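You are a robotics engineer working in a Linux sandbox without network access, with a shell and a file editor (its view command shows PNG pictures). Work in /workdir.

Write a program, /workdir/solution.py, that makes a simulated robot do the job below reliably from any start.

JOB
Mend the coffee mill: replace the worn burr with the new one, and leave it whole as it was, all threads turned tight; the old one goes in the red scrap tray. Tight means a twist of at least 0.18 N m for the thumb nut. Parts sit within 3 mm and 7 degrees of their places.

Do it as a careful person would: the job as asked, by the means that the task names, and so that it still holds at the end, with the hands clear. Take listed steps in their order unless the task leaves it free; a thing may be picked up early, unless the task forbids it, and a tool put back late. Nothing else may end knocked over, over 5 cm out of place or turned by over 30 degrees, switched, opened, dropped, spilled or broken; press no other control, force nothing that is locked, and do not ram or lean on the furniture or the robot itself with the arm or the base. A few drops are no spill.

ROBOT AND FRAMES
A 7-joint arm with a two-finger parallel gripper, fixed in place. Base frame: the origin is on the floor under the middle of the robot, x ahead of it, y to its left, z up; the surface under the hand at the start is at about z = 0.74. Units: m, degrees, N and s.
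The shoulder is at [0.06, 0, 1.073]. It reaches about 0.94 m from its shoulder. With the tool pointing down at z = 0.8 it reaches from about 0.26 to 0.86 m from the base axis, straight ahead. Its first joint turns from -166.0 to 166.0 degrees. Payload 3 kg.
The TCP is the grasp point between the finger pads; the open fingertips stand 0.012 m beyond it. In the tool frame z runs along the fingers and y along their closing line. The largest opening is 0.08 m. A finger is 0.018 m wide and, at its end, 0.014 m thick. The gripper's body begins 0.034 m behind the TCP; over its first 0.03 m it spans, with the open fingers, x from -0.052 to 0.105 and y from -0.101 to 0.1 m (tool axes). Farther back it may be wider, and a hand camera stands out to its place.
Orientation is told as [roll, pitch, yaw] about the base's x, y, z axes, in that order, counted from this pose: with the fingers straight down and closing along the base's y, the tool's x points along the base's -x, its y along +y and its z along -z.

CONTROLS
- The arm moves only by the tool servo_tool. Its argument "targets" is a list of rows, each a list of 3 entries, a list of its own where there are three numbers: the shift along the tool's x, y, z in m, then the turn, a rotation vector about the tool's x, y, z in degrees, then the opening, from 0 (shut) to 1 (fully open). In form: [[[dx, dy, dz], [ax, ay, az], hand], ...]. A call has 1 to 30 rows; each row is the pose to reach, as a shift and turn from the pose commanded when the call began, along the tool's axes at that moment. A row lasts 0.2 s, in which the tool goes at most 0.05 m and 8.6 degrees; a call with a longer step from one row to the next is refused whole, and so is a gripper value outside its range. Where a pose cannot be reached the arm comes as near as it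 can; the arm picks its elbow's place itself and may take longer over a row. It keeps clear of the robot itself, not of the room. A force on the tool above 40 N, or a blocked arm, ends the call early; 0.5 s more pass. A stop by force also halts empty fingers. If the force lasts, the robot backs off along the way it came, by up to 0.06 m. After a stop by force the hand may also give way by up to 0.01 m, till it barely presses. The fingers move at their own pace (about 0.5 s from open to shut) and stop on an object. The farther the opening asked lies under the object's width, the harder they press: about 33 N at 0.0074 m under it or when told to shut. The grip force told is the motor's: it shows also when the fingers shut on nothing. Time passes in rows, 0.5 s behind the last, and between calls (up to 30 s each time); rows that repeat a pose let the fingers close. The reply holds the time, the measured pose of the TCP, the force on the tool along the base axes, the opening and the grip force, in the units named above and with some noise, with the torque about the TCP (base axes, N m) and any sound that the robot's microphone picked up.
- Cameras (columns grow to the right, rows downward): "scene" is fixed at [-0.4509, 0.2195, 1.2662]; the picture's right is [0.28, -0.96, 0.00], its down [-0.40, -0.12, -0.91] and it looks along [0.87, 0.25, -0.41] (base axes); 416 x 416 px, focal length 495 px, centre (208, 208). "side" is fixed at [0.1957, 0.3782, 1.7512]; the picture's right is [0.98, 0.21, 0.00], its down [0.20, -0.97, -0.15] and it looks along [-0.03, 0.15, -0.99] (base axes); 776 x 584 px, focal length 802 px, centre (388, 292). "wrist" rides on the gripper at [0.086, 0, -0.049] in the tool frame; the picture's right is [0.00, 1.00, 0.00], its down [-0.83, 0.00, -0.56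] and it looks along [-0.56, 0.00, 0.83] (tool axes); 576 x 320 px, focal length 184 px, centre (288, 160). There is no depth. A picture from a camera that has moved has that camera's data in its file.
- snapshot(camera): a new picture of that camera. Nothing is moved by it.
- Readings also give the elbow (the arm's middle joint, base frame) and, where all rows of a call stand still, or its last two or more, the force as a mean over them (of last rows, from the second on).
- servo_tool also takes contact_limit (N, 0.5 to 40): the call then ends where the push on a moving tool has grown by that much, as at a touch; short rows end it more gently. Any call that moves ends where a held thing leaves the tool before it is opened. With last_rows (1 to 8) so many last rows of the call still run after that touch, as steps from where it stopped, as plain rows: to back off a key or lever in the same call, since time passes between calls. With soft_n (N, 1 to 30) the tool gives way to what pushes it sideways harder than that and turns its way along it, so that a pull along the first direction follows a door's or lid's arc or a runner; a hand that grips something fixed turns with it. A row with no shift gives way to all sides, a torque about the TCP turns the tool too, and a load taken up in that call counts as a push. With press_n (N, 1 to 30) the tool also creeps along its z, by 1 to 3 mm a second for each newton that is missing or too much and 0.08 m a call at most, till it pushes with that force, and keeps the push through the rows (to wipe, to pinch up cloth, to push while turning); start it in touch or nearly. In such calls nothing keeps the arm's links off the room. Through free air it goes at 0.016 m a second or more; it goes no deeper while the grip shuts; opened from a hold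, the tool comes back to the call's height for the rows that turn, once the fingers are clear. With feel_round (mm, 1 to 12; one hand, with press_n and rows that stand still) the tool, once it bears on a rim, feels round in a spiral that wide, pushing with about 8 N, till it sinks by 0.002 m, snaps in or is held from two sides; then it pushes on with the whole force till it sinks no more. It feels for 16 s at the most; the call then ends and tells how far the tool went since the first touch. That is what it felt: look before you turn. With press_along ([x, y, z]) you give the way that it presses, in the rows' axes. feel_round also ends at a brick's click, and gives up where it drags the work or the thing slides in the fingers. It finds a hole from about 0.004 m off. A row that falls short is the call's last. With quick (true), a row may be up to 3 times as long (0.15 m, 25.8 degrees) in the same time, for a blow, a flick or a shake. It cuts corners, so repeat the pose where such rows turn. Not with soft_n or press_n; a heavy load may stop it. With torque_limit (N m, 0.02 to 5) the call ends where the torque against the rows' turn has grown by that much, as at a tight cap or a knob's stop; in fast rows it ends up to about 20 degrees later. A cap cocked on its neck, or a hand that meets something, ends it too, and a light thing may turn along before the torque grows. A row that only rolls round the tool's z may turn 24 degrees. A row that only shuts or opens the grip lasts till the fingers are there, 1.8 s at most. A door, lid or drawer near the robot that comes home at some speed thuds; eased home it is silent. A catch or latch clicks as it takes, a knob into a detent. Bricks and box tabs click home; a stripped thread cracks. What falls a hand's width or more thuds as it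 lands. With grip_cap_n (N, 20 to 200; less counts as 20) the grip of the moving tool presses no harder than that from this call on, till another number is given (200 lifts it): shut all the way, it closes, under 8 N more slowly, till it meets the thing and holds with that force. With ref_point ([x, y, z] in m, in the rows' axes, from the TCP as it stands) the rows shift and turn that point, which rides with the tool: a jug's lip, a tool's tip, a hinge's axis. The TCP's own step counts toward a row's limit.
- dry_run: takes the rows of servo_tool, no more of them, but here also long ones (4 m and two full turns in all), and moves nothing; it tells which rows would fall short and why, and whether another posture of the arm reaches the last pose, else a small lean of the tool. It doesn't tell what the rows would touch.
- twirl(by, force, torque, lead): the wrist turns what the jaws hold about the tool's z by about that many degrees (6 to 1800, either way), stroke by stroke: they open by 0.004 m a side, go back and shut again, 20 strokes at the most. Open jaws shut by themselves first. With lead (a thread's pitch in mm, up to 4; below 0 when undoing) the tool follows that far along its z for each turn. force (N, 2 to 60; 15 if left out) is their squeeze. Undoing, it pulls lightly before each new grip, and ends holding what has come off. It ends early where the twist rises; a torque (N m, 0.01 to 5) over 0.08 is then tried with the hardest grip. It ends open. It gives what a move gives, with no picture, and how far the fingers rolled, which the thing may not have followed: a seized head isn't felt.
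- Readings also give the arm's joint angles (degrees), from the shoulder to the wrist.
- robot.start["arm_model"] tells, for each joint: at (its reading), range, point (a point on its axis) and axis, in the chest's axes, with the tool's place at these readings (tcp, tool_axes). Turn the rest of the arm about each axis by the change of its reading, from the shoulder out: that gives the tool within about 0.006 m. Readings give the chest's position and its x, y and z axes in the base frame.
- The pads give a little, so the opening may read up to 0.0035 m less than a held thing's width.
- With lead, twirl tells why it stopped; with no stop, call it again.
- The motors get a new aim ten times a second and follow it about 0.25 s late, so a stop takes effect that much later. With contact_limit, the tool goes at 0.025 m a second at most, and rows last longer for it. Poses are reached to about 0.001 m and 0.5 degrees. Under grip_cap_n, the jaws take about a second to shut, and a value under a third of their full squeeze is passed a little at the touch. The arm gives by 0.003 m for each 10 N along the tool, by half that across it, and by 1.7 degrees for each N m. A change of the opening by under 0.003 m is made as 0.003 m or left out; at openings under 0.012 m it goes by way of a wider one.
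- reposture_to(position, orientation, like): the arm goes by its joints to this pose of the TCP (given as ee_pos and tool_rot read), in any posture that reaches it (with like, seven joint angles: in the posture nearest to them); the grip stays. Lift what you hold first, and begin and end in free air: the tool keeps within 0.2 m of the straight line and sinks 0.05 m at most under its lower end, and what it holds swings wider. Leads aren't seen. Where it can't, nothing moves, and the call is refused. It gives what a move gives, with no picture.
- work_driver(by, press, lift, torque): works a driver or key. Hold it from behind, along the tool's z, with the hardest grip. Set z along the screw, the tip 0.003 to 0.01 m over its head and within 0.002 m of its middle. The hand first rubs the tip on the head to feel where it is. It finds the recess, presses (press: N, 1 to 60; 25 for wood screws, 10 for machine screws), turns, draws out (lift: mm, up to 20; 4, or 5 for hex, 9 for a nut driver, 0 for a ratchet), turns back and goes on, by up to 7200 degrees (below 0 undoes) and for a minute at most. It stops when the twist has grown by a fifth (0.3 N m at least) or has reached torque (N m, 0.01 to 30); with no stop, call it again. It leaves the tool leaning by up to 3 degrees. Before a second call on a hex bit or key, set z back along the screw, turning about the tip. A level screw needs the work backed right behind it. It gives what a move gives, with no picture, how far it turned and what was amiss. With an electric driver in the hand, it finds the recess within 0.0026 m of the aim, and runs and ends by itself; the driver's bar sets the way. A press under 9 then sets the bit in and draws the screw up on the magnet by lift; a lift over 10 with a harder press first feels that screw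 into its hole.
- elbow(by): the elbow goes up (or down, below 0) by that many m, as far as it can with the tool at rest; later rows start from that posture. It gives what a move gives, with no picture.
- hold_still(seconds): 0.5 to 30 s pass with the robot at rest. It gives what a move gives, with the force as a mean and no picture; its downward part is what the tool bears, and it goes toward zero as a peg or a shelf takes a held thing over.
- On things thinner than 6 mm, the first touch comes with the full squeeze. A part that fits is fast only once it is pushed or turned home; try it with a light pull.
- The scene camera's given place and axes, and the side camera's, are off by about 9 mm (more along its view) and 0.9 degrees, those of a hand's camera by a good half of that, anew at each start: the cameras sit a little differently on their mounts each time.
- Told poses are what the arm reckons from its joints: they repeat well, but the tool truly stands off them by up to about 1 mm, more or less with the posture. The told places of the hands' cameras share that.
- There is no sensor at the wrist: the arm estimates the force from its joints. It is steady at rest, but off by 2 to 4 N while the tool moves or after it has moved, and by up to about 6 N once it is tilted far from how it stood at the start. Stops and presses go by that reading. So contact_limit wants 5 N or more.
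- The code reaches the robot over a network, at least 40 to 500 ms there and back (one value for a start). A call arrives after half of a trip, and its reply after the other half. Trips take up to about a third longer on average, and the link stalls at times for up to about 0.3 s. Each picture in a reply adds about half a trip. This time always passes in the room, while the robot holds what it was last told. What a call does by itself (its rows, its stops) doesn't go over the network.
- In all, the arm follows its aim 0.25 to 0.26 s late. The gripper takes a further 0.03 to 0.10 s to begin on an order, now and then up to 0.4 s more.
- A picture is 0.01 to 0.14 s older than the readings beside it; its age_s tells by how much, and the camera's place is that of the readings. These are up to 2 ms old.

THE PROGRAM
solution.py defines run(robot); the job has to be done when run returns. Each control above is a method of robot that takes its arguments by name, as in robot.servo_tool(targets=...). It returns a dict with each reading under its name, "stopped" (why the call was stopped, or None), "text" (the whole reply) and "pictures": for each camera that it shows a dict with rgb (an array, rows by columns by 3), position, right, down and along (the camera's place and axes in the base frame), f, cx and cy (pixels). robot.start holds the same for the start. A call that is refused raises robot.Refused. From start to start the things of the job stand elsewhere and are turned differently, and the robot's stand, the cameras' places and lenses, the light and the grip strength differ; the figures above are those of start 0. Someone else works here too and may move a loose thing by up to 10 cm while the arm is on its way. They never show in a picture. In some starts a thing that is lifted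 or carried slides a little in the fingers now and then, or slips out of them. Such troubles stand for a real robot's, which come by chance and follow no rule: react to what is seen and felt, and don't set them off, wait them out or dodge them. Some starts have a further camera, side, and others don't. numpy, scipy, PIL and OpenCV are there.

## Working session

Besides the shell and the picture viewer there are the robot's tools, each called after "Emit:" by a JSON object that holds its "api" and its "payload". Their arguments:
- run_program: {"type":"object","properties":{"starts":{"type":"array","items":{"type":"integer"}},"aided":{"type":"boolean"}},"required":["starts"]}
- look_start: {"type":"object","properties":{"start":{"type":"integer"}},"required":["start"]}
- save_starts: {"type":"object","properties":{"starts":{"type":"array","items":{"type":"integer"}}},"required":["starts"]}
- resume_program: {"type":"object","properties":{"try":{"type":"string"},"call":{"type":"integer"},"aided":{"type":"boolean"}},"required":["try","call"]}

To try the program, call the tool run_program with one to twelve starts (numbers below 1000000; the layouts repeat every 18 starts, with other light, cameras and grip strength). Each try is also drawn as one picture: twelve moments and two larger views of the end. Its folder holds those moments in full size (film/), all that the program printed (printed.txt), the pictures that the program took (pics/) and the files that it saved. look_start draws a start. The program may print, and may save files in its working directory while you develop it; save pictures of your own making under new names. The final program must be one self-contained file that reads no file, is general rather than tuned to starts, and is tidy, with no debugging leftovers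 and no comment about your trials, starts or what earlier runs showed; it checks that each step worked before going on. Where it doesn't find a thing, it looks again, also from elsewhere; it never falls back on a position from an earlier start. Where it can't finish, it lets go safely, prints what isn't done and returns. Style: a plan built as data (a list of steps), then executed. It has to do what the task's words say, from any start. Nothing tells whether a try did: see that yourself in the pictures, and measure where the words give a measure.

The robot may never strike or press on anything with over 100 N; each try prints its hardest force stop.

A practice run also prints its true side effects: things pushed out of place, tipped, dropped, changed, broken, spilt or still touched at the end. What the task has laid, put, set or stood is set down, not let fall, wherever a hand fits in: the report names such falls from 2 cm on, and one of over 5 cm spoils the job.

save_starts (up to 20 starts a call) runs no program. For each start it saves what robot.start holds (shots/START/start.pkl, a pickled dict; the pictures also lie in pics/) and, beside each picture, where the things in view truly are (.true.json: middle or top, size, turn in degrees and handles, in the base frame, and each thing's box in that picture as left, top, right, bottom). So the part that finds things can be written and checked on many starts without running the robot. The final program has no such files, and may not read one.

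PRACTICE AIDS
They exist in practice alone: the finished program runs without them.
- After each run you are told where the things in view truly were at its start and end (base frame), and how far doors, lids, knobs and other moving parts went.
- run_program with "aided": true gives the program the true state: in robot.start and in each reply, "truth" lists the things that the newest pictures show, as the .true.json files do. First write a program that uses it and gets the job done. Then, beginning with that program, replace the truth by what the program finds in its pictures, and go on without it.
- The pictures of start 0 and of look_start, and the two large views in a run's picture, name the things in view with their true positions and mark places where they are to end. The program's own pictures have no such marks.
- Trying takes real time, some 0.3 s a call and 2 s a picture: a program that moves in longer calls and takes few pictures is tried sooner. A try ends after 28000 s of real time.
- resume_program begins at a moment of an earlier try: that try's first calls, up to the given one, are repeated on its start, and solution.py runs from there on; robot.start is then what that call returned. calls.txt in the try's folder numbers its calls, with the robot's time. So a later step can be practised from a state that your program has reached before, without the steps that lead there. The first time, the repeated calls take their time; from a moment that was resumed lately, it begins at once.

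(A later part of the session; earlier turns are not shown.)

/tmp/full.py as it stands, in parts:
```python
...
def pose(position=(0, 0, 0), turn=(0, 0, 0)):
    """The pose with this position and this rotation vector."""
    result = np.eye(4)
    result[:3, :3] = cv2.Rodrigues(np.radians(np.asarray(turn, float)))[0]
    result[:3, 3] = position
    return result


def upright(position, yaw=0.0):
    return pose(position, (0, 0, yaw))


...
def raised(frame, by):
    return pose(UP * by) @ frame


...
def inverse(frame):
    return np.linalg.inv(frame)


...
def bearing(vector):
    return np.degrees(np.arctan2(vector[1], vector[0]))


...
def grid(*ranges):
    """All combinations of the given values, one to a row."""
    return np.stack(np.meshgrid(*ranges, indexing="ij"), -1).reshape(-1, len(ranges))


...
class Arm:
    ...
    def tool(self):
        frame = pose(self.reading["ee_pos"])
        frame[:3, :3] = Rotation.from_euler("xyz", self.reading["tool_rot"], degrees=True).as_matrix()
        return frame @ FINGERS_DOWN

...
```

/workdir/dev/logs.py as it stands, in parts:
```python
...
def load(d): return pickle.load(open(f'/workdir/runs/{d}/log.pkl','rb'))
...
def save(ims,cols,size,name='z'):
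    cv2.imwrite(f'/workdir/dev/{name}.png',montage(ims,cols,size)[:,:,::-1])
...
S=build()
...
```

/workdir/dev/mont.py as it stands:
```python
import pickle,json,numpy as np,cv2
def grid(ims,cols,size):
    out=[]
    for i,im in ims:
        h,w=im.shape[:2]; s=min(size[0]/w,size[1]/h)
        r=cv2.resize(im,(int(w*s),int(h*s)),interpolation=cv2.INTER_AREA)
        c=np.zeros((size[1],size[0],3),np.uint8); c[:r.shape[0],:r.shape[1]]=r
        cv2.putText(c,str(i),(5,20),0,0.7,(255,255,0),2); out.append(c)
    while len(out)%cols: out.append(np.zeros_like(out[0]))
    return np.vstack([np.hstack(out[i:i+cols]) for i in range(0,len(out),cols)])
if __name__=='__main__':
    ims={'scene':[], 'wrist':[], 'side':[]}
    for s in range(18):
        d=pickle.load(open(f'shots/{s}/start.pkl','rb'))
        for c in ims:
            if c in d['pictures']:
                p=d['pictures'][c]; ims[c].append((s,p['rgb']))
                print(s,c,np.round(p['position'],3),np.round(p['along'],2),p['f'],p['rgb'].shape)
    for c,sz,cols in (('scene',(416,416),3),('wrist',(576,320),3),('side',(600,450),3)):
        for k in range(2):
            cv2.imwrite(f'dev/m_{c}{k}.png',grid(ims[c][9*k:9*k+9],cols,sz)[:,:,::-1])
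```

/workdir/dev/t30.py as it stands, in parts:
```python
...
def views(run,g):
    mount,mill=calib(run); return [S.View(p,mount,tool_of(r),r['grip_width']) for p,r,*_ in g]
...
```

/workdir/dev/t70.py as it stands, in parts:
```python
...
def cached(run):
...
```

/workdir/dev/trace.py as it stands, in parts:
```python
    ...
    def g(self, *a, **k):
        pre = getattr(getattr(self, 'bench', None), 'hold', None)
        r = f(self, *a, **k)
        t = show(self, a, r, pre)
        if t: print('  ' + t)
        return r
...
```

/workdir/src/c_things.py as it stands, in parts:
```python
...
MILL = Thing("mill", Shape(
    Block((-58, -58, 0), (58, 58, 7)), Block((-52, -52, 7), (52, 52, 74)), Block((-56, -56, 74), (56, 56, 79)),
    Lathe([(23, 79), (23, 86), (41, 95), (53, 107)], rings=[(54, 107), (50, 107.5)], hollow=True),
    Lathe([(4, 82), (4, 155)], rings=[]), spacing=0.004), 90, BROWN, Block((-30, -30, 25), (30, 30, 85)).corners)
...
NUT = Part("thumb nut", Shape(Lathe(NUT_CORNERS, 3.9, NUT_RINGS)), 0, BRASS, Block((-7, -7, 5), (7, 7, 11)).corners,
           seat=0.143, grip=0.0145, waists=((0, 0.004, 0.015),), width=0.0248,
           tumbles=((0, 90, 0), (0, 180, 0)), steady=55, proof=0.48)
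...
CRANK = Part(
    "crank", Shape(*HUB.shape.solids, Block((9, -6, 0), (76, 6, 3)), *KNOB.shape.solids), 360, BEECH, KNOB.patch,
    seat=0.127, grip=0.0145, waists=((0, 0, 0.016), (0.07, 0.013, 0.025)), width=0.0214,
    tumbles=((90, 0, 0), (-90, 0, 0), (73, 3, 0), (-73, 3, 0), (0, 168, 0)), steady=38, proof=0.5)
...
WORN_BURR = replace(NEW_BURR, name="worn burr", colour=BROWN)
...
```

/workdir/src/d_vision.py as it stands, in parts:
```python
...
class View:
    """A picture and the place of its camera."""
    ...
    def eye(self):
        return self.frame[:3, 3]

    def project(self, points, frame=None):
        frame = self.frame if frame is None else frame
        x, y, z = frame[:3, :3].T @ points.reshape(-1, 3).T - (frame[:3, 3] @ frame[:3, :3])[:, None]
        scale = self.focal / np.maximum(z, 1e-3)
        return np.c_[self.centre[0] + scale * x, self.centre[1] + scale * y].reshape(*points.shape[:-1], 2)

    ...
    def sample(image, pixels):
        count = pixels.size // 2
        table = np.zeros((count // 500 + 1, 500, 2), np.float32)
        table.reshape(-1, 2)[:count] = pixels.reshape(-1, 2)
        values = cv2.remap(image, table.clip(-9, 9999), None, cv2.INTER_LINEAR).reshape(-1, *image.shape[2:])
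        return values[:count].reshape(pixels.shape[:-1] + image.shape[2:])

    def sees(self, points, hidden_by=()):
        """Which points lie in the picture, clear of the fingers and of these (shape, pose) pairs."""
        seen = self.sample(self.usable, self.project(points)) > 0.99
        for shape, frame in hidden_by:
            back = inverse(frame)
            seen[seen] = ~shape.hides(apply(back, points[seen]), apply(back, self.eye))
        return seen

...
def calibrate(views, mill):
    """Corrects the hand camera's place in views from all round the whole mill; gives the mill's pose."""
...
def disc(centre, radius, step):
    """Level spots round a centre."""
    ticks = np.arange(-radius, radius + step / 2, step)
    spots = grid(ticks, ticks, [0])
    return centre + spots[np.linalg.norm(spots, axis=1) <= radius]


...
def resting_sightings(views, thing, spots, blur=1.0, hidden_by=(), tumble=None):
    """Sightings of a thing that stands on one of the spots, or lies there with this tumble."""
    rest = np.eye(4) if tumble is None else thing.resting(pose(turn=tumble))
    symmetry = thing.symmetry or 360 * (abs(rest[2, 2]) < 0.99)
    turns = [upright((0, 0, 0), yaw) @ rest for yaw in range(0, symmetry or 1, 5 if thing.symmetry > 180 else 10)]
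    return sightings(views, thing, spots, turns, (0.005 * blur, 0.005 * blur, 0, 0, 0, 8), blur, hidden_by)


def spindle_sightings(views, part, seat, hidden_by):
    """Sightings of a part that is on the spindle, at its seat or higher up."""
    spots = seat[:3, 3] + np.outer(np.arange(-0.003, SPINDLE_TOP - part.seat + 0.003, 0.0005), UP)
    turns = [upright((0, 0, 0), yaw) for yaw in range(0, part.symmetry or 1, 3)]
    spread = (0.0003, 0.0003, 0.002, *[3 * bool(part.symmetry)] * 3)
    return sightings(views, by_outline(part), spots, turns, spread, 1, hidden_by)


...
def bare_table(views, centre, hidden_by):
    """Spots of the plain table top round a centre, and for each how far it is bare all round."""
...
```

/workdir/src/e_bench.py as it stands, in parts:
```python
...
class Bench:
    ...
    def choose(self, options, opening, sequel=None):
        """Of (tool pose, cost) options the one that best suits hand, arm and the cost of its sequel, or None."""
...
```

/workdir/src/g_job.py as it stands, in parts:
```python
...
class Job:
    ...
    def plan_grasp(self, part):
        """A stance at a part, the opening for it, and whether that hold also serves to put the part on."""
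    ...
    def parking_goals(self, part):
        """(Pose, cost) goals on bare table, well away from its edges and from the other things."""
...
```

```bash
cd /workdir/dev; export OMP_NUM_THREADS=1; cat > t90.py <<'EOF'
from t70 import *
def lean(t): return np.degrees(np.arcsin(t[2,0]))
def stage(job,part,goals):
    b=job.bench
    st,op,ok=job.plan_grasp(part); b.hold=S.inverse(st.tool)@job.places.pop(part); b.load=part
    job.arm.reading=dict(job.arm.reading,grip_width=part.width)
    s=b.choose([(g@S.inverse(b.hold),c) for g,c in goals()],op)
    b.load=None
    if not s: return part.name[:4]+' NOGOAL'
    job.places[part]=s.tool@b.hold
    return '%s %s %.0f/%.3f>%.3f'%(part.name[:4],'' if ok else 'AWK',lean(st.tool),st.cost,s.cost)
for run in RUNS[int(sys.argv[1])::2]:
    job=cached(run); b=job.bench; t0=time.time()
    for p in (S.NUT,S.CRANK,S.WORN_BURR): job.places[p]=b.seats[p]
    tray=job.places[S.TRAY]; out=[]
    on=lambda part: lambda: [(S.raised(b.seats[part],S.THREAD_LENGTH*(part is S.NUT))@S.upright((0,0,0),yaw),0) for yaw in range(0,360,part.symmetry or 15)]
    try:
        out.append(stage(job,S.NUT,lambda:job.parking_goals(S.NUT)))
        out.append(stage(job,S.CRANK,lambda:job.parking_goals(S.CRANK)))
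        out.append(stage(job,S.WORN_BURR,lambda:[(tray@S.upright((x,y,S.TRAY_FLOOR),yaw),0.15*np.hypot(x,2*y)) for x,y,yaw in S.grid((-0.022,0,0.022),(-0.01,0,0.01),range(0,360,15))]))
        for p in (S.NEW_BURR,S.CRANK,S.NUT): out.append(stage(job,p,on(p)))
    except S.Failed as e: out.append(str(e))
    print(run,' | '.join(out),'%.0fs'%(time.time()-t0),flush=True)
EOF
(python t90.py 0 > /tmp/o0 2>&1 &) ; python t90.py 1 > /tmp/o1 2>&1; sleep 15; cat /tmp/o0 /tmp/o1
```

```text
016_start54 thum  0/0.000>0.037 | cran  -0/0.011>0.056 | worn  0/0.020>0.000 | new   -0/0.003>0.020 | cran  -0/0.018>0.004 | thum  -0/0.002>0.000 11s
016_start56 thum  -0/0.000>0.004 | cran  -0/0.011>0.017 | worn  -0/0.020>0.000 | new   -0/0.000>0.020 | cran  -10/0.009>0.003 | thum  -0/0.003>0.000 10s
016_start58 thum  -0/0.000>0.004 | cran  -0/0.011>0.016 | worn  0/0.020>0.003 | new   -0/0.000>0.020 | cran  -10/0.009>0.003 | thum  -0/0.003>0.000 10s
016_start60 thum  -0/0.000>0.011 | cran  -0/0.011>0.036 | worn  -0/0.020>0.003 | new   -0/0.000>0.020 | cran  -0/0.009>0.004 | thum  -0/0.000>0.000 10s
016_start62 thum  -0/0.000>0.004 | cran  -0/0.011>0.010 | worn  -0/0.020>0.000 | new   -0/0.016>0.020 | cran  -0/0.009>0.004 | thum  -0/0.003>0.000 9s
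016_start49 thum  0/0.000>0.020 | cran  -0/0.011>0.039 | worn  0/0.020>0.000 | new   -0/0.000>0.020 | cran  -10/0.009>0.003 | thum  -0/0.000>0.000 9s
015_start46 thum  -0/0.000>0.050 | cran  -0/0.011>0.057 | worn  -0/0.020>0.000 | new   10/0.031>0.019 | cran  -0/0.027>0.004 | thum  -0/0.000>0.000 11s
015_start48 thum  -0/0.000>0.004 | cran  -0/0.011>0.019 | worn  -0/0.020>0.000 | new   -10/0.007>0.019 | cran  -0/0.009>0.004 | thum  -0/0.002>0.000 10s
015_start51 thum  -0/0.000>0.015 | cran  -0/0.011>0.039 | worn  -0/0.020>0.000 | new   -10/0.011>0.019 | cran  -10/0.009>0.003 | thum  -0/0.000>0.000 10s
016_start55 thum  -0/0.000>0.055 | cran  -0/0.011>0.066 | worn  -0/0.020>0.000 | new   -0/0.000>0.020 | cran  10/0.009>0.003 | thum  -0/0.009>0.000 10s
016_start57 thum  -0/0.000>0.011 | cran  -0/0.011>0.036 | worn  -0/0.020>0.000 | new   20/0.036>0.017 | cran  -10/0.009>0.003 | thum  -0/0.000>0.000 10s
016_start59 thum  0/0.000>0.022 | cran  -0/0.011>0.043 | worn  0/0.020>0.000 | new   -28/0.043>0.015 | cran  -10/0.009>0.003 | thum  -0/0.001>0.000 10s
016_start61 thum  -0/0.000>0.026 | cran  -0/0.011>0.031 | worn  -0/0.020>0.003 | new   -0/0.000>0.020 | cran  -0/0.010>0.004 | thum  -0/0.000>0.000 9s
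016_start53 thum  0/0.000>0.037 | cran  -0/0.011>0.043 | worn  0/0.020>0.003 | new   -0/0.000>0.020 | cran  -10/0.009>0.003 | thum  -0/0.000>0.000 11s
015_start45 thum  -0/0.000>0.015 | cran  -0/0.011>0.042 | worn  -0/0.020>0.000 | new   -0/0.004>0.020 | cran  -0/0.012>0.004 | thum  -0/0.000>0.000 10s
015_start47 thum  -0/0.000>0.038 | cran  -0/0.011>0.073 | worn  -0/0.020>0.003 | new   -20/0.012>0.017 | cran  -0/0.011>0.004 | thum  -0/0.001>0.000 10s
015_start50 thum  -0/0.000>0.013 | cran  -0/0.011>0.035 | worn  -0/0.020>0.000 | new   -0/0.000>0.020 | cran  -10/0.009>0.003 | thum  -0/0.003>0.000 10s
015_start52 thum  -0/0.000>0.024 | cran  -0/0.011>0.042 | worn  -0/0.020>0.014 | new   -10/0.021>0.019 | cran  -10/0.009>0.003 | thum  -0/0.000>0.000 8s
```

```bash
cd /workdir; cat src/*.py > solution.py; rm -rf /tmp/src_021; cp -r src /tmp/src_021; python -c "import ast;ast.parse(open('solution.py').read())"; wc -l solution.py
```

```text
1687 solution.py
```

Emit:
{"api": "run_program", "payload": {"starts": [112,113,114,115,116,117,118,119,120,121,122,123]}}

```text
start 112: the program ran to its end; ended at 574 s after 289 calls; force stops 1, the hardest at 40 N; side effects: none; picture: runs/021_start112/film.png
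truly, at the start (base frame, m): new burr middle [0.215, 0.482, 0.762], turned -161.0 degrees; mill crank middle [0.416, 0.504, 0.882], turned 15.0 degrees; thumb nut middle [0.382, 0.495, 0.89], turned -45.0 degrees; worn burr middle [0.382, 0.495, 0.844], turned -45.0 degrees; scrap top [0.389, 0.358, 0.744], turned 46.0 degrees; red scrap tray middle [0.389, 0.358, 0.75], turned 46.0 degrees
truly, at the end (base frame, m): new burr middle [0.382, 0.495, 0.844], turned -89.0 degrees; mill crank middle [0.415, 0.504, 0.882], turned 15.0 degrees; thumb nut middle [0.382, 0.495, 0.89], turned -48.0 degrees; worn burr middle [0.377, 0.34, 0.766], turned 32.0 degrees; scrap top [0.389, 0.358, 0.744], turned 46.0 degrees; red scrap tray middle [0.389, 0.358, 0.75], turned 46.0 degrees
The mill has its new burr, and the worn one is in the scrap tray.

start 113: the program ran to its end; ended at 519 s after 295 calls; force stops 0; side effects: none; picture: runs/021_start113/film.png
truly, at the start (base frame, m): new burr middle [0.828, -0.391, 0.762], turned 147.0 degrees; mill crank middle [0.681, -0.451, 0.882], turned -75.0 degrees; thumb nut middle [0.672, -0.417, 0.89], turned -135.0 degrees; worn burr middle [0.672, -0.417, 0.844], turned -135.0 degrees; scrap top [0.512, -0.435, 0.744], turned -50.0 degrees
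truly, at the end (base frame, m): new burr middle [0.672, -0.417, 0.844], turned 43.0 degrees; mill crank middle [0.68, -0.451, 0.882], turned -76.0 degrees; thumb nut middle [0.672, -0.417, 0.89], turned 86.0 degrees; worn burr middle [0.513, -0.438, 0.766], turned 146.0 degrees; scrap top [0.512, -0.435, 0.744], turned -50.0 degrees; red scrap tray middle [0.512, -0.435, 0.75], turned -50.0 degrees
The mill has its new burr, and the worn one is in the scrap tray.

start 114: the program ran to its end; ended at 766 s after 385 calls; force stops 0; side effects: none; picture: runs/021_start114/film.png
truly, at the start (base frame, m): new burr middle [0.225, 0.574, 0.762], turned 106.0 degrees; mill crank middle [0.415, 0.575, 0.882], turned 15.0 degrees; thumb nut middle [0.382, 0.566, 0.89], turned -45.0 degrees; worn burr middle [0.382, 0.566, 0.844], turned -45.0 degrees; scrap top [0.4, 0.427, 0.744], turned 54.0 degrees; red scrap tray middle [0.4, 0.427, 0.75], turned 54.0 degrees
truly, at the end (base frame, m): new burr middle [0.382, 0.566, 0.844], turned -151.0 degrees; mill crank middle [0.415, 0.574, 0.882], turned 14.0 degrees; thumb nut middle [0.382, 0.566, 0.89], turned 99.0 degrees; worn burr middle [0.389, 0.408, 0.766], turned 38.0 degrees; scrap top [0.4, 0.427, 0.744], turned 54.0 degrees; red scrap tray middle [0.4, 0.427, 0.75], turned 54.0 degrees
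The thumb nut slipped out of the fingers.
The worn burr slipped out of the fingers.
The crank slipped out of the fingers.
The mill has its new burr, and the worn one is in the scrap tray.

start 115: the program ran to its end; ended at 601 s after 294 calls; force stops 0; side effects: none; picture: runs/021_start115/film.png
truly, at the start (base frame, m): new burr middle [0.201, 0.712, 0.762], turned 84.0 degrees; mill crank middle [0.15, 0.562, 0.882], turned -30.0 degrees; thumb nut middle [0.12, 0.58, 0.89], turned -90.0 degrees; worn burr middle [0.12, 0.58, 0.844], turned -90.0 degrees; scrap top [0.063, 0.442, 0.744], turned -36.0 degrees; fermenting jar leaflet middle [0.406, 0.6, 0.873], turned 90.0 degrees
truly, at the end (base frame, m): new burr middle [0.12, 0.58, 0.844], turned 54.0 degrees; mill crank middle [0.149, 0.562, 0.882], turned -32.0 degrees; thumb nut middle [0.12, 0.58, 0.89], turned -87.0 degrees; worn burr middle [0.066, 0.442, 0.766], turned -95.0 degrees; scrap top [0.063, 0.442, 0.744], turned -36.0 degrees; red scrap tray middle [0.063, 0.442, 0.75], turned -36.0 degrees; fermenting jar leaflet middle [0.406, 0.6, 0.873], turned 90.0 degrees
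The mill has its new burr, and the worn one is in the scrap tray.

start 116: the program ran to its end; ended at 522 s after 287 calls; force stops 0; side effects: none; picture: runs/021_start116/film.png
truly, at the start (base frame, m): new burr middle [0.369, 0.341, 0.762], turned -178.0 degrees; mill crank middle [0.451, 0.469, 0.882], turned 15.0 degrees; thumb nut middle [0.417, 0.46, 0.89], turned -45.0 degrees; worn burr middle [0.417, 0.46, 0.844], turned -45.0 degrees; scrap top [0.494, 0.303, 0.744], turned 35.0 degrees; tower ring middle [0.085, 0.686, 0.75], turned -45.0 degrees
truly, at the end (base frame, m): new burr middle [0.417, 0.46, 0.844], turned -89.0 degrees; mill crank middle [0.45, 0.468, 0.882], turned 14.0 degrees; thumb nut middle [0.417, 0.46, 0.89], turned -39.0 degrees; worn burr middle [0.495, 0.305, 0.766], turned -10.0 degrees; scrap top [0.494, 0.303, 0.744], turned 35.0 degrees; red scrap tray middle [0.494, 0.303, 0.75], turned 35.0 degrees
The mill has its new burr, and the worn one is in the scrap tray.

start 117: the program ran to its end; ended at 529 s after 298 calls; force stops 0; side effects: none; picture: runs/021_start117/film.png
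truly, at the start (base frame, m): new burr middle [0.398, 0.639, 0.762], turned 71.0 degrees; mill crank middle [0.486, 0.504, 0.882], turned 15.0 degrees; thumb nut middle [0.453, 0.495, 0.89], turned -45.0 degrees; worn burr middle [0.453, 0.495, 0.844], turned -45.0 degrees; scrap top [0.593, 0.382, 0.744], turned 34.0 degrees
truly, at the end (base frame, m): new burr middle [0.452, 0.495, 0.844], turned -122.0 degrees; mill crank middle [0.486, 0.503, 0.882], turned 14.0 degrees; thumb nut middle [0.453, 0.495, 0.89], turned -39.0 degrees; worn burr middle [0.59, 0.383, 0.766], turned -12.0 degrees; scrap top [0.593, 0.382, 0.744], turned 34.0 degrees; red scrap tray middle [0.593, 0.382, 0.75], turned 34.0 degrees; fermenting jar leaflet middle [0.641, 0.712, 0.873], turned 135.0 degrees
The mill has its new burr, and the worn one is in the scrap tray.

start 118: the program ran to its end; ended at 867 s after 294 calls; force stops 0; side effects: cm crank on the floor; picture: runs/021_start118/film.png
truly, at the start (base frame, m): new burr middle [0.611, 0.309, 0.762], turned -77.0 degrees; mill crank middle [0.613, 0.399, 0.882], turned -120.0 degrees; thumb nut middle [0.63, 0.43, 0.89], turned 180.0 degrees; worn burr middle [0.63, 0.43, 0.844], turned 180.0 degrees; scrap top [0.48, 0.515, 0.744], turned 91.0 degrees; fermenting jar leaflet middle [0.65, 0.143, 0.873], turned 0.0 degrees; red scrap tray middle [0.48, 0.515, 0.75], turned 91.0 degrees
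truly, at the end (base frame, m): new burr middle [0.63, 0.43, 0.844], turned 75.0 degrees; mill crank middle [0.303, 0.354, 0.011], turned -103.0 degrees; thumb nut middle [0.459, 0.369, 0.747], turned 48.0 degrees; worn burr middle [0.477, 0.512, 0.766], turned -179.0 degrees; scrap top [0.48, 0.515, 0.744], turned 91.0 degrees; red scrap tray middle [0.48, 0.515, 0.75], turned 91.0 degrees
The worn burr slipped out of the fingers.
Stopped, as the crank is nowhere to be seen. Not done: put the crank on; put the thumb nut on; run the thumb nut down; tighten the thumb nut; check the mill; check the scrap tray.

start 119: the program ran to its end; ended at 486 s after 287 calls; force stops 0; side effects: none; picture: runs/021_start119/film.png
truly, at the start (base frame, m): new burr middle [0.602, 0.192, 0.762], turned -90.0 degrees; mill crank middle [0.645, 0.292, 0.882], turned -75.0 degrees; thumb nut middle [0.636, 0.325, 0.89], turned -135.0 degrees; worn burr middle [0.636, 0.325, 0.844], turned -135.0 degrees; scrap top [0.491, 0.331, 0.744], turned -48.0 degrees
truly, at the end (base frame, m): new burr middle [0.636, 0.325, 0.844], turned -61.0 degrees; mill crank middle [0.644, 0.292, 0.882], turned -76.0 degrees; thumb nut middle [0.636, 0.325, 0.89], turned 149.0 degrees; worn burr middle [0.478, 0.35, 0.766], turned 176.0 degrees; scrap top [0.491, 0.331, 0.744], turned -48.0 degrees; red scrap tray middle [0.491, 0.331, 0.75], turned -48.0 degrees
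The mill has its new burr, and the worn one is in the scrap tray.

start 120: the program ran to its end; ended at 629 s after 315 calls; force stops 0; side effects: none; picture: runs/021_start120/film.png
truly, at the start (base frame, m): new burr middle [0.758, -0.088, 0.762], turned -154.0 degrees; mill crank middle [0.7, 0.012, 0.882], turned -30.0 degrees; thumb nut middle [0.67, 0.03, 0.89], turned -90.0 degrees; worn burr middle [0.67, 0.03, 0.844], turned -90.0 degrees; scrap top [0.656, -0.134, 0.744], turned -2.0 degrees; tower ring middle [0.595, 0.425, 0.75], turned -90.0 degrees
truly, at the end (base frame, m): new burr middle [0.67, 0.03, 0.844], turned -169.0 degrees; mill crank middle [0.699, 0.012, 0.882], turned -32.0 degrees; thumb nut middle [0.67, 0.03, 0.89], turned 81.0 degrees; worn burr middle [0.655, -0.133, 0.766], turned -30.0 degrees; scrap top [0.656, -0.134, 0.744], turned -2.0 degrees; red scrap tray middle [0.656, -0.134, 0.75], turned -2.0 degrees; fermenting jar leaflet middle [0.956, 0.05, 0.873], turned 90.0 degrees
The mill has its new burr, and the worn one is in the scrap tray.

start 121: the program ran to its end; ended at 540 s after 304 calls; force stops 0; side effects: none; picture: runs/021_start121/film.png
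truly, at the start (base frame, m): new burr middle [0.25, 0.574, 0.762], turned 71.0 degrees; mill crank middle [0.451, 0.61, 0.882], turned 15.0 degrees; thumb nut middle [0.417, 0.601, 0.89], turned -45.0 degrees; worn burr middle [0.417, 0.601, 0.844], turned -45.0 degrees; scrap top [0.551, 0.527, 0.744], turned 50.0 degrees
truly, at the end (base frame, m): new burr middle [0.417, 0.601, 0.844], turned 176.0 degrees; mill crank middle [0.451, 0.61, 0.882], turned 15.0 degrees; thumb nut middle [0.417, 0.601, 0.89], turned 18.0 degrees; worn burr middle [0.552, 0.526, 0.766], turned 36.0 degrees; scrap top [0.551, 0.527, 0.744], turned 50.0 degrees; red scrap tray middle [0.551, 0.527, 0.75], turned 50.0 degrees; fermenting jar leaflet middle [0.605, 0.818, 0.873], turned 135.0 degrees
The mill has its new burr, and the worn one is in the scrap tray.

start 122: the program ran to its end; ended at 628 s after 300 calls; force stops 0; side effects: none; picture: runs/021_start122/film.png
truly, at the start (base frame, m): new burr middle [0.3, 0.525, 0.762], turned -76.0 degrees; mill crank middle [0.486, 0.575, 0.882], turned 15.0 degrees; thumb nut middle [0.452, 0.566, 0.89], turned -45.0 degrees; worn burr middle [0.452, 0.566, 0.844], turned -45.0 degrees; scrap top [0.583, 0.466, 0.744], turned -32.0 degrees
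truly, at the end (base frame, m): new burr middle [0.453, 0.566, 0.844], turned 43.0 degrees; mill crank middle [0.486, 0.574, 0.882], turned 14.0 degrees; thumb nut middle [0.452, 0.566, 0.89], turned -93.0 degrees; worn burr middle [0.583, 0.464, 0.766], turned 14.0 degrees; scrap top [0.583, 0.466, 0.744], turned -32.0 degrees; red scrap tray middle [0.583, 0.466, 0.75], turned -32.0 degrees; fermenting jar leaflet middle [0.641, 0.783, 0.873], turned 135.0 degrees
The mill has its new burr, and the worn one is in the scrap tray.

start 123: the program ran to its end; ended at 559 s after 301 calls; force stops 0; side effects: none; picture: runs/021_start123/film.png
truly, at the start (base frame, m): new burr middle [0.595, 0.618, 0.762], turned -123.0 degrees; mill crank middle [0.451, 0.61, 0.882], turned 15.0 degrees; thumb nut middle [0.417, 0.601, 0.89], turned -45.0 degrees; worn burr middle [0.417, 0.601, 0.844], turned -45.0 degrees; scrap top [0.45, 0.433, 0.744], turned 58.0 degrees
truly, at the end (base frame, m): new burr middle [0.417, 0.601, 0.844], turned 162.0 degrees; mill crank middle [0.45, 0.609, 0.882], turned 14.0 degrees; thumb nut middle [0.417, 0.601, 0.89], turned -94.0 degrees; worn burr middle [0.446, 0.434, 0.766], turned 13.0 degrees; scrap top [0.45, 0.433, 0.744], turned 58.0 degrees; red scrap tray middle [0.45, 0.433, 0.75], turned 58.0 degrees
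The mill has its new burr, and the worn one is in the scrap tray.
```

```bash
cd /workdir/runs; ls 021_start118 021_start118/film; ls 021_start118/pics | wc -l; cat 021_start118/printed.txt; sed -n 60,300p 021_start118/calls.txt | cut -c1-200
```

```text
021_start118:
calls.txt
film
film.png
pics
printed.txt
solution.py

021_start118/film:
00_0s.png
01_25s.png
02_78s.png
03_101s.png
04_130s.png
05_166s.png
06_224s.png
07_285s.png
08_368s.png
09_528s.png
10_700s.png
11_867s.png
146
The worn burr slipped out of the fingers.
Stopped, as the crank is nowhere to be seen. Not done: put the crank on; put the thumb nut on; run the thumb nut down; tighten the thumb nut; check the mill; check the scrap tray.
60 119.8 s servo_tool
61 121.4 s servo_tool
62 124.2 s servo_tool
63 125.5 s servo_tool
64 125.6 s snapshot
65 126.8 s servo_tool
66 129.6 s servo_tool
67 130.7 s servo_tool
68 133.5 s servo_tool
69 134.8 s servo_tool
70 134.9 s snapshot
71 136.2 s servo_tool
72 138.9 s servo_tool
73 140.1 s servo_tool
74 142.8 s servo_tool
75 144.1 s servo_tool
76 144.2 s snapshot
77 145.3 s servo_tool
78 146.4 s servo_tool
79 149.2 s servo_tool
80 150.5 s servo_tool
81 151.5 s servo_tool
82 152.6 s servo_tool
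83 155.3 s servo_tool
84 156.7 s servo_tool
85 156.8 s snapshot
86 157.9 s servo_tool
87 159.0 s servo_tool
88 161.8 s servo_tool
89 162.9 s servo_tool
90 165.7 s servo_tool
91 167.0 s servo_tool
92 167.0 s snapshot
93 168.2 s servo_tool
94 169.3 s servo_tool
95 172.1 s servo_tool
96 173.4 s servo_tool
97 175.1 s servo_tool
98 184.2 s reposture_to
99 185.4 s reposture_to
100 185.4 s snapshot
101 187.0 s servo_tool
102 188.8 s servo_tool
103 189.9 s servo_tool
104 191.3 s servo_tool
105 193.2 s servo_tool
106 194.4 s reposture_to
107 196.6 s reposture_to
108 197.4 s reposture_to
109 197.4 s snapshot
110 199.3 s servo_tool
111 202.0 s servo_tool
112 203.2 s servo_tool
113 205.9 s servo_tool
114 212.4 s reposture_to
115 213.4 s reposture_to
116 213.5 s snapshot
117 215.1 s servo_tool
118 217.1 s servo_tool
119 218.2 s servo_tool
120 219.6 s servo_tool
121 220.8 s servo_tool
122 222.0 s reposture_to
123 224.1 s reposture_to
124 224.9 s reposture_to
125 224.9 s snapshot
126 226.1 s servo_tool
127 228.9 s servo_tool
128 230.0 s servo_tool
129 231.8 s servo_tool
130 233.0 s servo_tool
131 234.3 s servo_tool
132 235.8 s reposture_to
133 235.9 s snapshot
134 239.4 s reposture_to
135 240.1 s reposture_to
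136 240.2 s snapshot
137 243.7 s reposture_to
138 243.7 s snapshot
139 254.8 s servo_tool
140 260.2 s reposture_to
141 261.0 s reposture_to
142 261.0 s snapshot
143 262.2 s servo_tool
144 265.0 s servo_tool
145 266.1 s servo_tool
146 270.8 s servo_tool
147 272.4 s reposture_to
148 273.4 s reposture_to
149 273.5 s snapshot
150 275.6 s servo_tool
151 278.6 s servo_tool
152 279.8 s servo_tool
153 281.2 s servo_tool
154 282.4 s servo_tool
155 283.7 s reposture_to
156 285.4 s reposture_to
157 286.4 s reposture_to
158 286.5 s snapshot
159 287.9 s servo_tool
160 290.7 s servo_tool
161 291.9 s servo_tool
162 294.2 s servo_tool
163 296.6 s reposture_to
164 300.2 s reposture_to
165 300.9 s reposture_to
166 301.0 s snapshot
167 302.4 s servo_tool
168 304.0 s servo_tool
169 310.7 s servo_tool
170 311.8 s servo_tool
171 313.2 s servo_tool
172 313.2 s snapshot
173 315.7 s servo_tool
174 318.9 s reposture_to
175 320.1 s reposture_to
176 320.1 s snapshot
177 326.2 s reposture_to
178 327.3 s reposture_to
179 327.3 s snapshot
180 330.9 s reposture_to
181 331.6 s reposture_to
182 331.7 s snapshot
183 335.2 s reposture_to
184 335.9 s reposture_to
185 336.0 s snapshot
186 368.1 s reposture_to
187 368.9 s reposture_to
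188 369.0 s snapshot
189 372.5 s reposture_to
190 372.6 s snapshot
191 376.1 s reposture_to
192 376.8 s reposture_to
193 376.9 s snapshot
194 407.8 s reposture_to
195 409.4 s reposture_to
196 410.1 s reposture_to
197 410.2 s snapshot
198 413.7 s reposture_to
199 413.7 s snapshot
200 417.2 s reposture_to
201 418.0 s reposture_to
202 418.1 s snapshot
203 449.8 s reposture_to
204 450.7 s reposture_to
205 450.7 s snapshot
206 454.2 s reposture_to
207 454.3 s snapshot
208 457.8 s reposture_to
209 457.9 s snapshot
210 489.1 s reposture_to
211 489.2 s snapshot
212 492.8 s reposture_to
213 492.8 s snapshot
214 496.4 s reposture_to
215 496.5 s snapshot
216 528.2 s reposture_to
217 529.7 s reposture_to
218 529.8 s snapshot
219 533.3 s reposture_to
220 534.0 s reposture_to
221 534.1 s snapshot
222 537.6 s reposture_to
223 537.6 s snapshot
224 569.7 s reposture_to
225 570.5 s reposture_to
226 570.5 s snapshot
227 574.0 s reposture_to
228 574.8 s reposture_to
229 574.8 s snapshot
230 578.2 s reposture_to
231 579.0 s reposture_to
232 579.0 s snapshot
233 610.0 s reposture_to
234 611.9 s reposture_to
235 613.0 s reposture_to
236 613.0 s snapshot
237 614.4 s reposture_to
238 617.7 s reposture_to
239 618.6 s reposture_to
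240 618.7 s snapshot
241 620.0 s reposture_to
242 623.3 s reposture_to
243 624.1 s reposture_to
244 624.2 s snapshot
245 655.0 s reposture_to
246 657.9 s reposture_to
247 658.7 s reposture_to
248 658.7 s snapshot
249 659.8 s reposture_to
250 663.1 s reposture_to
251 663.9 s reposture_to
252 664.0 s snapshot
253 665.2 s reposture_to
254 668.5 s reposture_to
255 669.3 s reposture_to
256 669.4 s snapshot
257 700.2 s reposture_to
258 701.3 s reposture_to
259 702.2 s reposture_to
260 702.2 s snapshot
261 705.9 s reposture_to
262 705.9 s snapshot
263 709.5 s reposture_to
264 710.5 s reposture_to
265 710.5 s snapshot
266 741.4 s reposture_to
267 742.4 s reposture_to
268 743.2 s reposture_to
269 743.3 s snapshot
270 746.8 s reposture_to
271 747.6 s reposture_to
272 747.6 s snapshot
273 751.2 s reposture_to
274 752.0 s reposture_to
275 752.1 s snapshot
276 783.9 s reposture_to
277 784.7 s reposture_to
278 784.7 s snapshot
279 788.2 s reposture_to
280 789.0 s reposture_to
281 789.0 s snapshot
282 792.5 s reposture_to
283 793.2 s reposture_to
284 793.2 s snapshot
285 825.2 s reposture_to
286 826.0 s reposture_to
287 826.1 s snapshot
288 829.6 s reposture_to
289 830.4 s reposture_to
290 830.4 s snapshot
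291 833.9 s reposture_to
292 834.0 s snapshot
293 865.2 s servo_tool
294 866.8 s servo_tool
```

View /workdir/runs/021_start118/film.png

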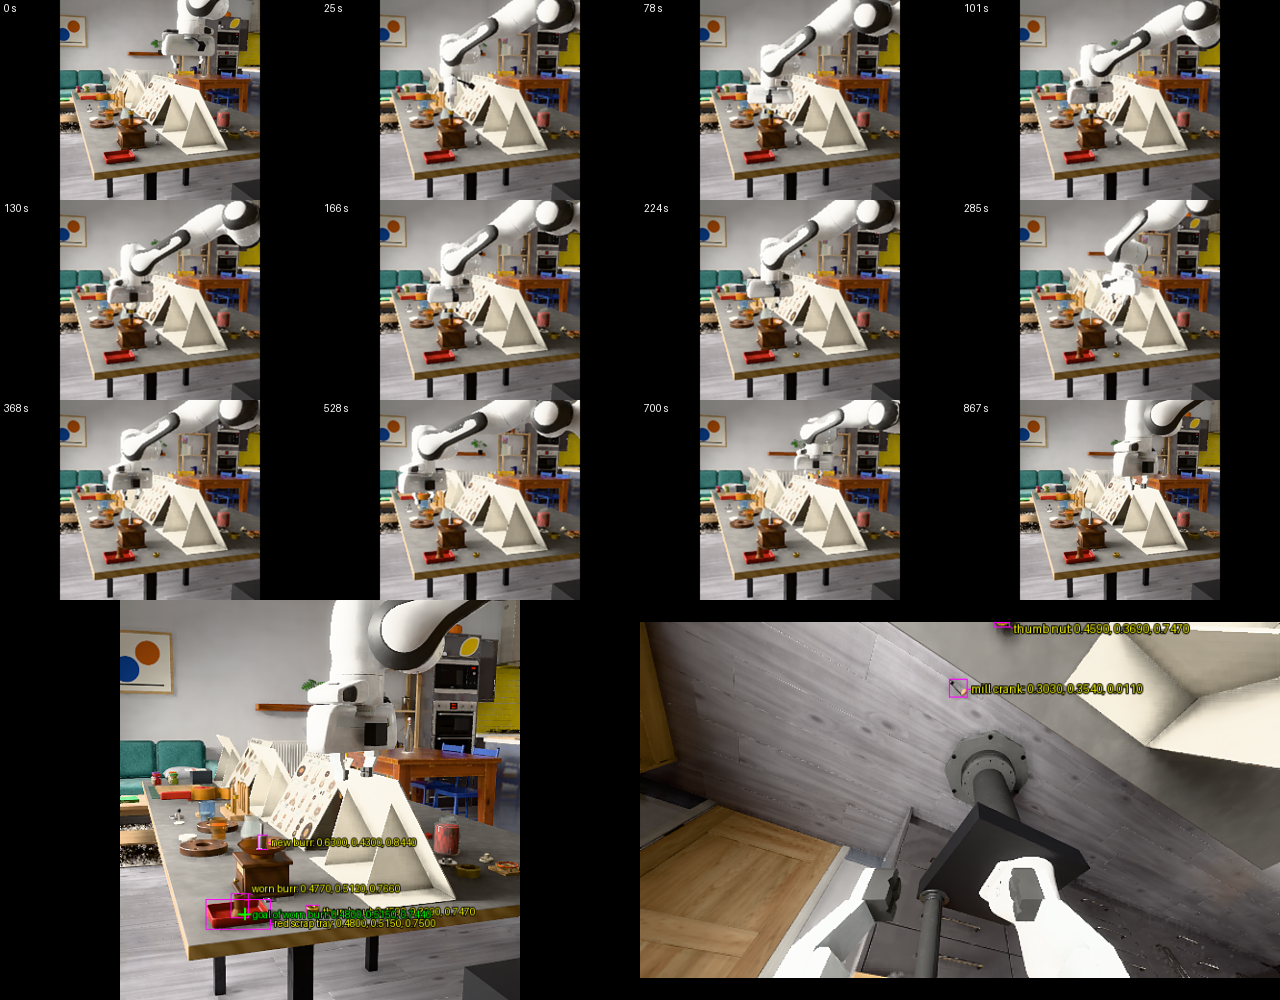

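```bash
cd /workdir/dev; cat t67.py; ls ../runs/021_start118/pics | head -70
```

```text
import sys,glob,json,numpy as np,cv2
from mont import grid
run=sys.argv[1]; lo,hi=int(sys.argv[2]),int(sys.argv[3]); every=int(sys.argv[4]) if len(sys.argv)>4 else 1
ims=[]
for f in sorted(glob.glob(f'/workdir/runs/{run}/pics/*_wrist.png')):
    n=int(f.split('/')[-1].split('_')[0])
    if lo<=n<=hi: ims.append((str(n),cv2.imread(f)[:,:,::-1]))
print(len(ims),[a for a,_ in ims])
cv2.imwrite('/workdir/dev/z.png',grid(ims[::every][:30],5,(320,178))[:,:,::-1])
000_scene.json
000_scene.png
000_side.json
000_side.png
000_wrist.json
000_wrist.png
004_wrist.json
004_wrist.png
007_wrist.json
007_wrist.png
011_wrist.json
011_wrist.png
015_wrist.json
015_wrist.png
018_wrist.json
018_wrist.png
021_wrist.json
021_wrist.png
024_wrist.json
024_wrist.png
034_wrist.json
034_wrist.png
042_wrist.json
042_wrist.png
049_wrist.json
049_wrist.png
057_wrist.json
057_wrist.png
064_wrist.json
064_wrist.png
072_wrist.json
072_wrist.png
079_wrist.json
079_wrist.png
086_wrist.json
086_wrist.png
093_wrist.json
093_wrist.png
104_wrist.json
104_wrist.png
112_wrist.json
112_wrist.png
122_wrist.json
122_wrist.png
132_wrist.json
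132_wrist.png
140_wrist.json
140_wrist.png
150_wrist.json
150_wrist.png
158_wrist.json
158_wrist.png
162_wrist.json
162_wrist.png
164_wrist.json
164_wrist.png
169_wrist.json
169_wrist.png
177_wrist.json
177_wrist.png
187_wrist.json
187_wrist.png
196_wrist.json
196_wrist.png
202_wrist.json
202_wrist.png
207_wrist.json
207_wrist.png
210_wrist.json
210_wrist.png
```

```bash
cd /workdir/dev; python - <<'EOF'
import glob,json,numpy as np,cv2
from mont import grid
ims=[]
for n in (4,104,112,122,132,140,150,158,162,164):
    f=f'/workdir/runs/021_start118/pics/{n:03d}_wrist.png'
    j=json.load(open(f[:-3]+'json')); print(n,j)
    ims.append((str(n),cv2.imread(f)[:,:,::-1]))
cv2.imwrite('/workdir/dev/z.png',grid(ims[:8],2,(576,320))[:,:,::-1])
EOF
```

```text
4 {'position': [0.5097, 0.344, 1.1601], 'right': [-0.6075, 0.7943, 0.0054], 'down': [0.6588, 0.5001, 0.5619], 'along': [0.4437, 0.345, -0.8271], 'f': 184.0, 'cx': 288.0, 'cy': 160.0, 'age_s': 0.016}
104 {'position': [0.5485, 0.4555, 0.9555], 'right': [0.3123, 0.95, 0.002], 'down': [0.7857, -0.2595, 0.5615], 'along': [0.534, -0.1738, -0.8275], 'f': 184.0, 'cx': 288.0, 'cy': 160.0, 'age_s': 0.034}
112 {'position': [0.5488, 0.455, 0.9543], 'right': [0.3128, 0.9498, 0.0016], 'down': [0.7861, -0.2598, 0.5608], 'along': [0.5332, -0.1743, -0.8279], 'f': 184.0, 'cx': 288.0, 'cy': 160.0, 'age_s': 0.021}
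122 {'position': [0.3739, 0.3657, 0.8443], 'right': [-0.0348, 0.9994, 0.0023], 'down': [0.827, 0.0275, 0.5615], 'along': [0.5611, 0.0215, -0.8274], 'f': 184.0, 'cx': 288.0, 'cy': 160.0, 'age_s': 0.026}
132 {'position': [0.5883, 0.354, 0.9921], 'right': [-0.8664, 0.4993, 0.003], 'down': [0.4137, 0.7146, 0.5641], 'along': [0.2796, 0.49, -0.8257], 'f': 184.0, 'cx': 288.0, 'cy': 160.0, 'age_s': 0.044}
140 {'position': [0.324, 0.3946, 0.8444], 'right': [0.2588, 0.9659, -0.0003], 'down': [0.7965, -0.2133, 0.5658], 'along': [0.5464, -0.1466, -0.8246], 'f': 184.0, 'cx': 288.0, 'cy': 160.0, 'age_s': 0.035}
150 {'position': [0.5453, 0.4284, 0.975], 'right': [-0.0072, 1.0, 0.0004], 'down': [0.8284, 0.0057, 0.5602], 'along': [0.5601, 0.0043, -0.8284], 'f': 184.0, 'cx': 288.0, 'cy': 160.0, 'age_s': 0.039}
158 {'position': [0.555, 0.4686, 1.0], 'right': [0.4722, 0.8815, 0.0001], 'down': [0.7293, -0.3908, 0.5616], 'along': [0.4952, -0.2651, -0.8274], 'f': 184.0, 'cx': 288.0, 'cy': 160.0, 'age_s': 0.03}
162 {'position': [0.6186, 0.3442, 1.0008], 'right': [-0.9897, 0.1435, 0.0021], 'down': [0.1199, 0.8195, 0.5605], 'along': [0.0787, 0.555, -0.8282], 'f': 184.0, 'cx': 288.0, 'cy': 160.0, 'age_s': 0.033}
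164 {'position': [0.7153, 0.4465, 1.0004], 'right': [0.2083, -0.9781, -0.0034], 'down': [-0.8065, -0.1736, 0.5651], 'along': [-0.5533, -0.1149, -0.8251], 'f': 184.0, 'cx': 288.0, 'cy': 160.0, 'age_s': 0.029}
```

View /workdir/dev/z.png

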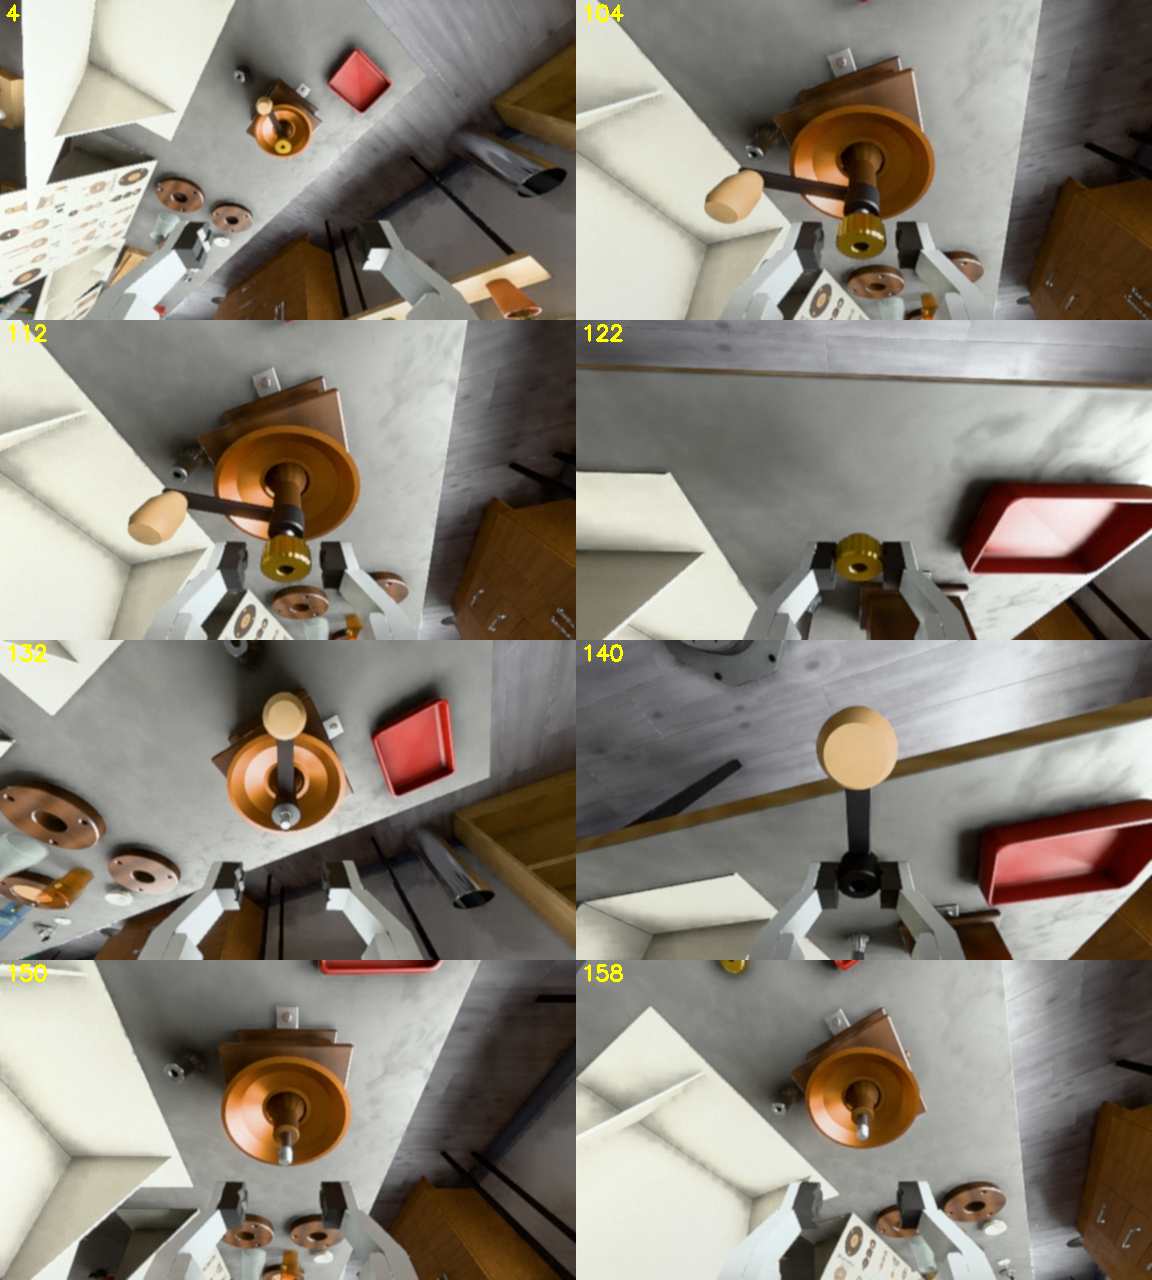

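```bash
cd /workdir/dev; export OMP_NUM_THREADS=1; cat t48.py | head -40; cat > t91.py <<'EOF'
from logs import *
import json,os,time
def pic(run,n):
    f=f'/workdir/runs/{run}/pics/{n:03d}_wrist.png'; j=json.load(open(f[:-3]+'json')); j['rgb']=cv2.imread(f)[:,:,::-1].copy(); return j
def numbers(run): return sorted(int(os.path.basename(f)[:3]) for f in glob.glob(f'/workdir/runs/{run}/pics/*_wrist.png'))
CAM=S.pose((0.086,0,-0.049)); CAM[:3,:3]=np.transpose([(0,1,0),(-0.829,0,-0.559),(-0.559,0,0.829)])
def view(p,mount=np.eye(4),w=0.08):
    v=S.View(p); return S.View(p,mount,v.told@S.inverse(CAM),w)
def survey(run):
    fn=f'/tmp/surv_{run}.pkl'
    ns=numbers(run)[1:]
    P=[pic(run,n) for n in ns[:14]]
    k=next(i for i,p in enumerate(P) if p['position'][2]<1.1)   # first of the six
    P=P[k-1:k+6]; views=[view(p) for p in P]
    if not os.path.exists(fn):
        spot=np.mean([(v.told@S.inverse(CAM))[:3,3] for v in views[1:]],0); spot[2]=.74
        mill=S.resting_sightings(views[:1],S.WHOLE_MILL,S.disc(spot,.15,.004),1.5)[0][1]
        mill=S.calibrate(views[1:],mill); mill=S.calibrate(views[1:],mill)
        pickle.dump((mill,S.inverse(views[-1].told)@views[-1].frame),open(fn,'wb'))
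    mill,mount=pickle.load(open(fn,'rb'))
    for v in views: v.frame=v.told@mount
    seat=S.raised(mill,S.CRANK.seat); cr=S.spindle_sightings(views[1:],S.CRANK,seat,[])
    screens=[(S.MILL.shape,mill),(S.NUT.shape,S.raised(mill,S.NUT.seat)),(S.WORN_BURR.shape,S.raised(mill,S.WORN_BURR.seat)),(S.CRANK.shape,S.upright(seat[:3,3],S.bearing(cr[0][1][:3,0])))]
    return views,mill,screens
def ortho(v,centre,screens):
    t=(np.arange(201)-100)*.004; spots=centre+S.grid(t,t,[0]); seen=v.sees(spots,screens)
    return (np.clip(v.sample(v.rgb,v.project(spots)),0,1)*255*seen[:,None]).astype(np.uint8).reshape(201,201,3)
def mask(centre,spots,room):
    im=np.zeros((201,201,3),np.uint8); ij=np.round((spots-centre)[:,:2]/.004).astype(int)+100
    im[ij[:,0],ij[:,1]]=np.where(room[:,None]>.03,(0,220,0),(0,90,0)); return im
if __name__=='__main__':
    run=sys.argv[1]; views,mill,screens=survey(run); c=mill[:3,3]; print(c)
    spots,room=S.bare_table(views,c,screens)
    ims=[(str(i),ortho(v,c,screens)) for i,v in enumerate(views)]+[('bare',mask(c,spots,room))]
    save(ims,4,(400,400))
EOF
python t91.py 021_start118
```

```text
from t44 import *
def job_at(run):
    bare,room,mill,P,parks=state(run); job=S.Job(Fake(load(run))); b=job.bench; b.bare,b.room=bare,room
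    job.places[S.MILL]=mill
    for t,th in (('L',S.LEAFLET),('T',S.TRAY),('B',S.NEW_BURR)):
        if t in P: job.places[th]=P[t]
    txt=open(f'/workdir/runs/{run}/printed.txt').read()
    y=[x for n,k,r in load(run) for x in (r.get('truth') or []) if x['name']=='mill crank'][0]['yaw']
    b.seats={p:S.raised(mill,p.seat) for p in (S.NUT,S.CRANK,S.WORN_BURR,S.NEW_BURR)}
    b.seats[S.CRANK]=S.upright(b.seats[S.CRANK][:3,3],y)
    job.places.update({p:b.seats[p] for p in (S.NUT,S.CRANK,S.WORN_BURR)})
    job.sight.mount=calib(run)[0]
    return job,parks
if __name__=='__main__':
  ims=[]
  for run in RUNS:
    job,old=job_at(run); b=job.bench; mill=job.places[S.MILL]; new=[]; txt=''
    for part in (S.NUT,S.CRANK):
        st,op,ok=job.plan_grasp(part); b.hold=S.inverse(st.tool)@job.places.pop(part); b.load=part
        s=b.choose([(g@S.inverse(b.hold),c) for g,c in job.parking_goals(part)],op)
        job.places[part]=s.tool@b.hold; b.load=None; new.append(s.tool[:3,3])
    back=[job.plan_grasp(p) for p in (S.CRANK,S.NUT)]
    print(run,'old',np.round(b.leeway(np.array(old)),2),'new',np.round(b.leeway(np.array(new)),2),[(round(x[0].cost,3),x[2]) for x in back],flush=True)
    im=np.zeros((400,400,3),np.uint8); px=lambda p:(200+(np.asarray(p)[...,:2]-mill[:2,3])*(500,-500)).round().astype(int)
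    for u,r in zip(px(b.bare),b.leeway(b.bare)): im[u[1]-1:u[1]+1,u[0]-1:u[0]+1]=int(60+np.clip(r,0,.18)*900)
    for th,f in job.places.items():
        for u in px(S.apply(f,th.shape.cloud)): cv2.circle(im,tuple(map(int,u)),0,{S.NUT:(255,255,0),S.CRANK:(0,200,0),S.TRAY:(255,0,0),S.NEW_BURR:(0,255,255)}.get(th,(0,0,255)),-1)
    ims.append((run,im))
  save(ims,6,(260,260))
[0.63034431 0.42943975 0.74      ]
```

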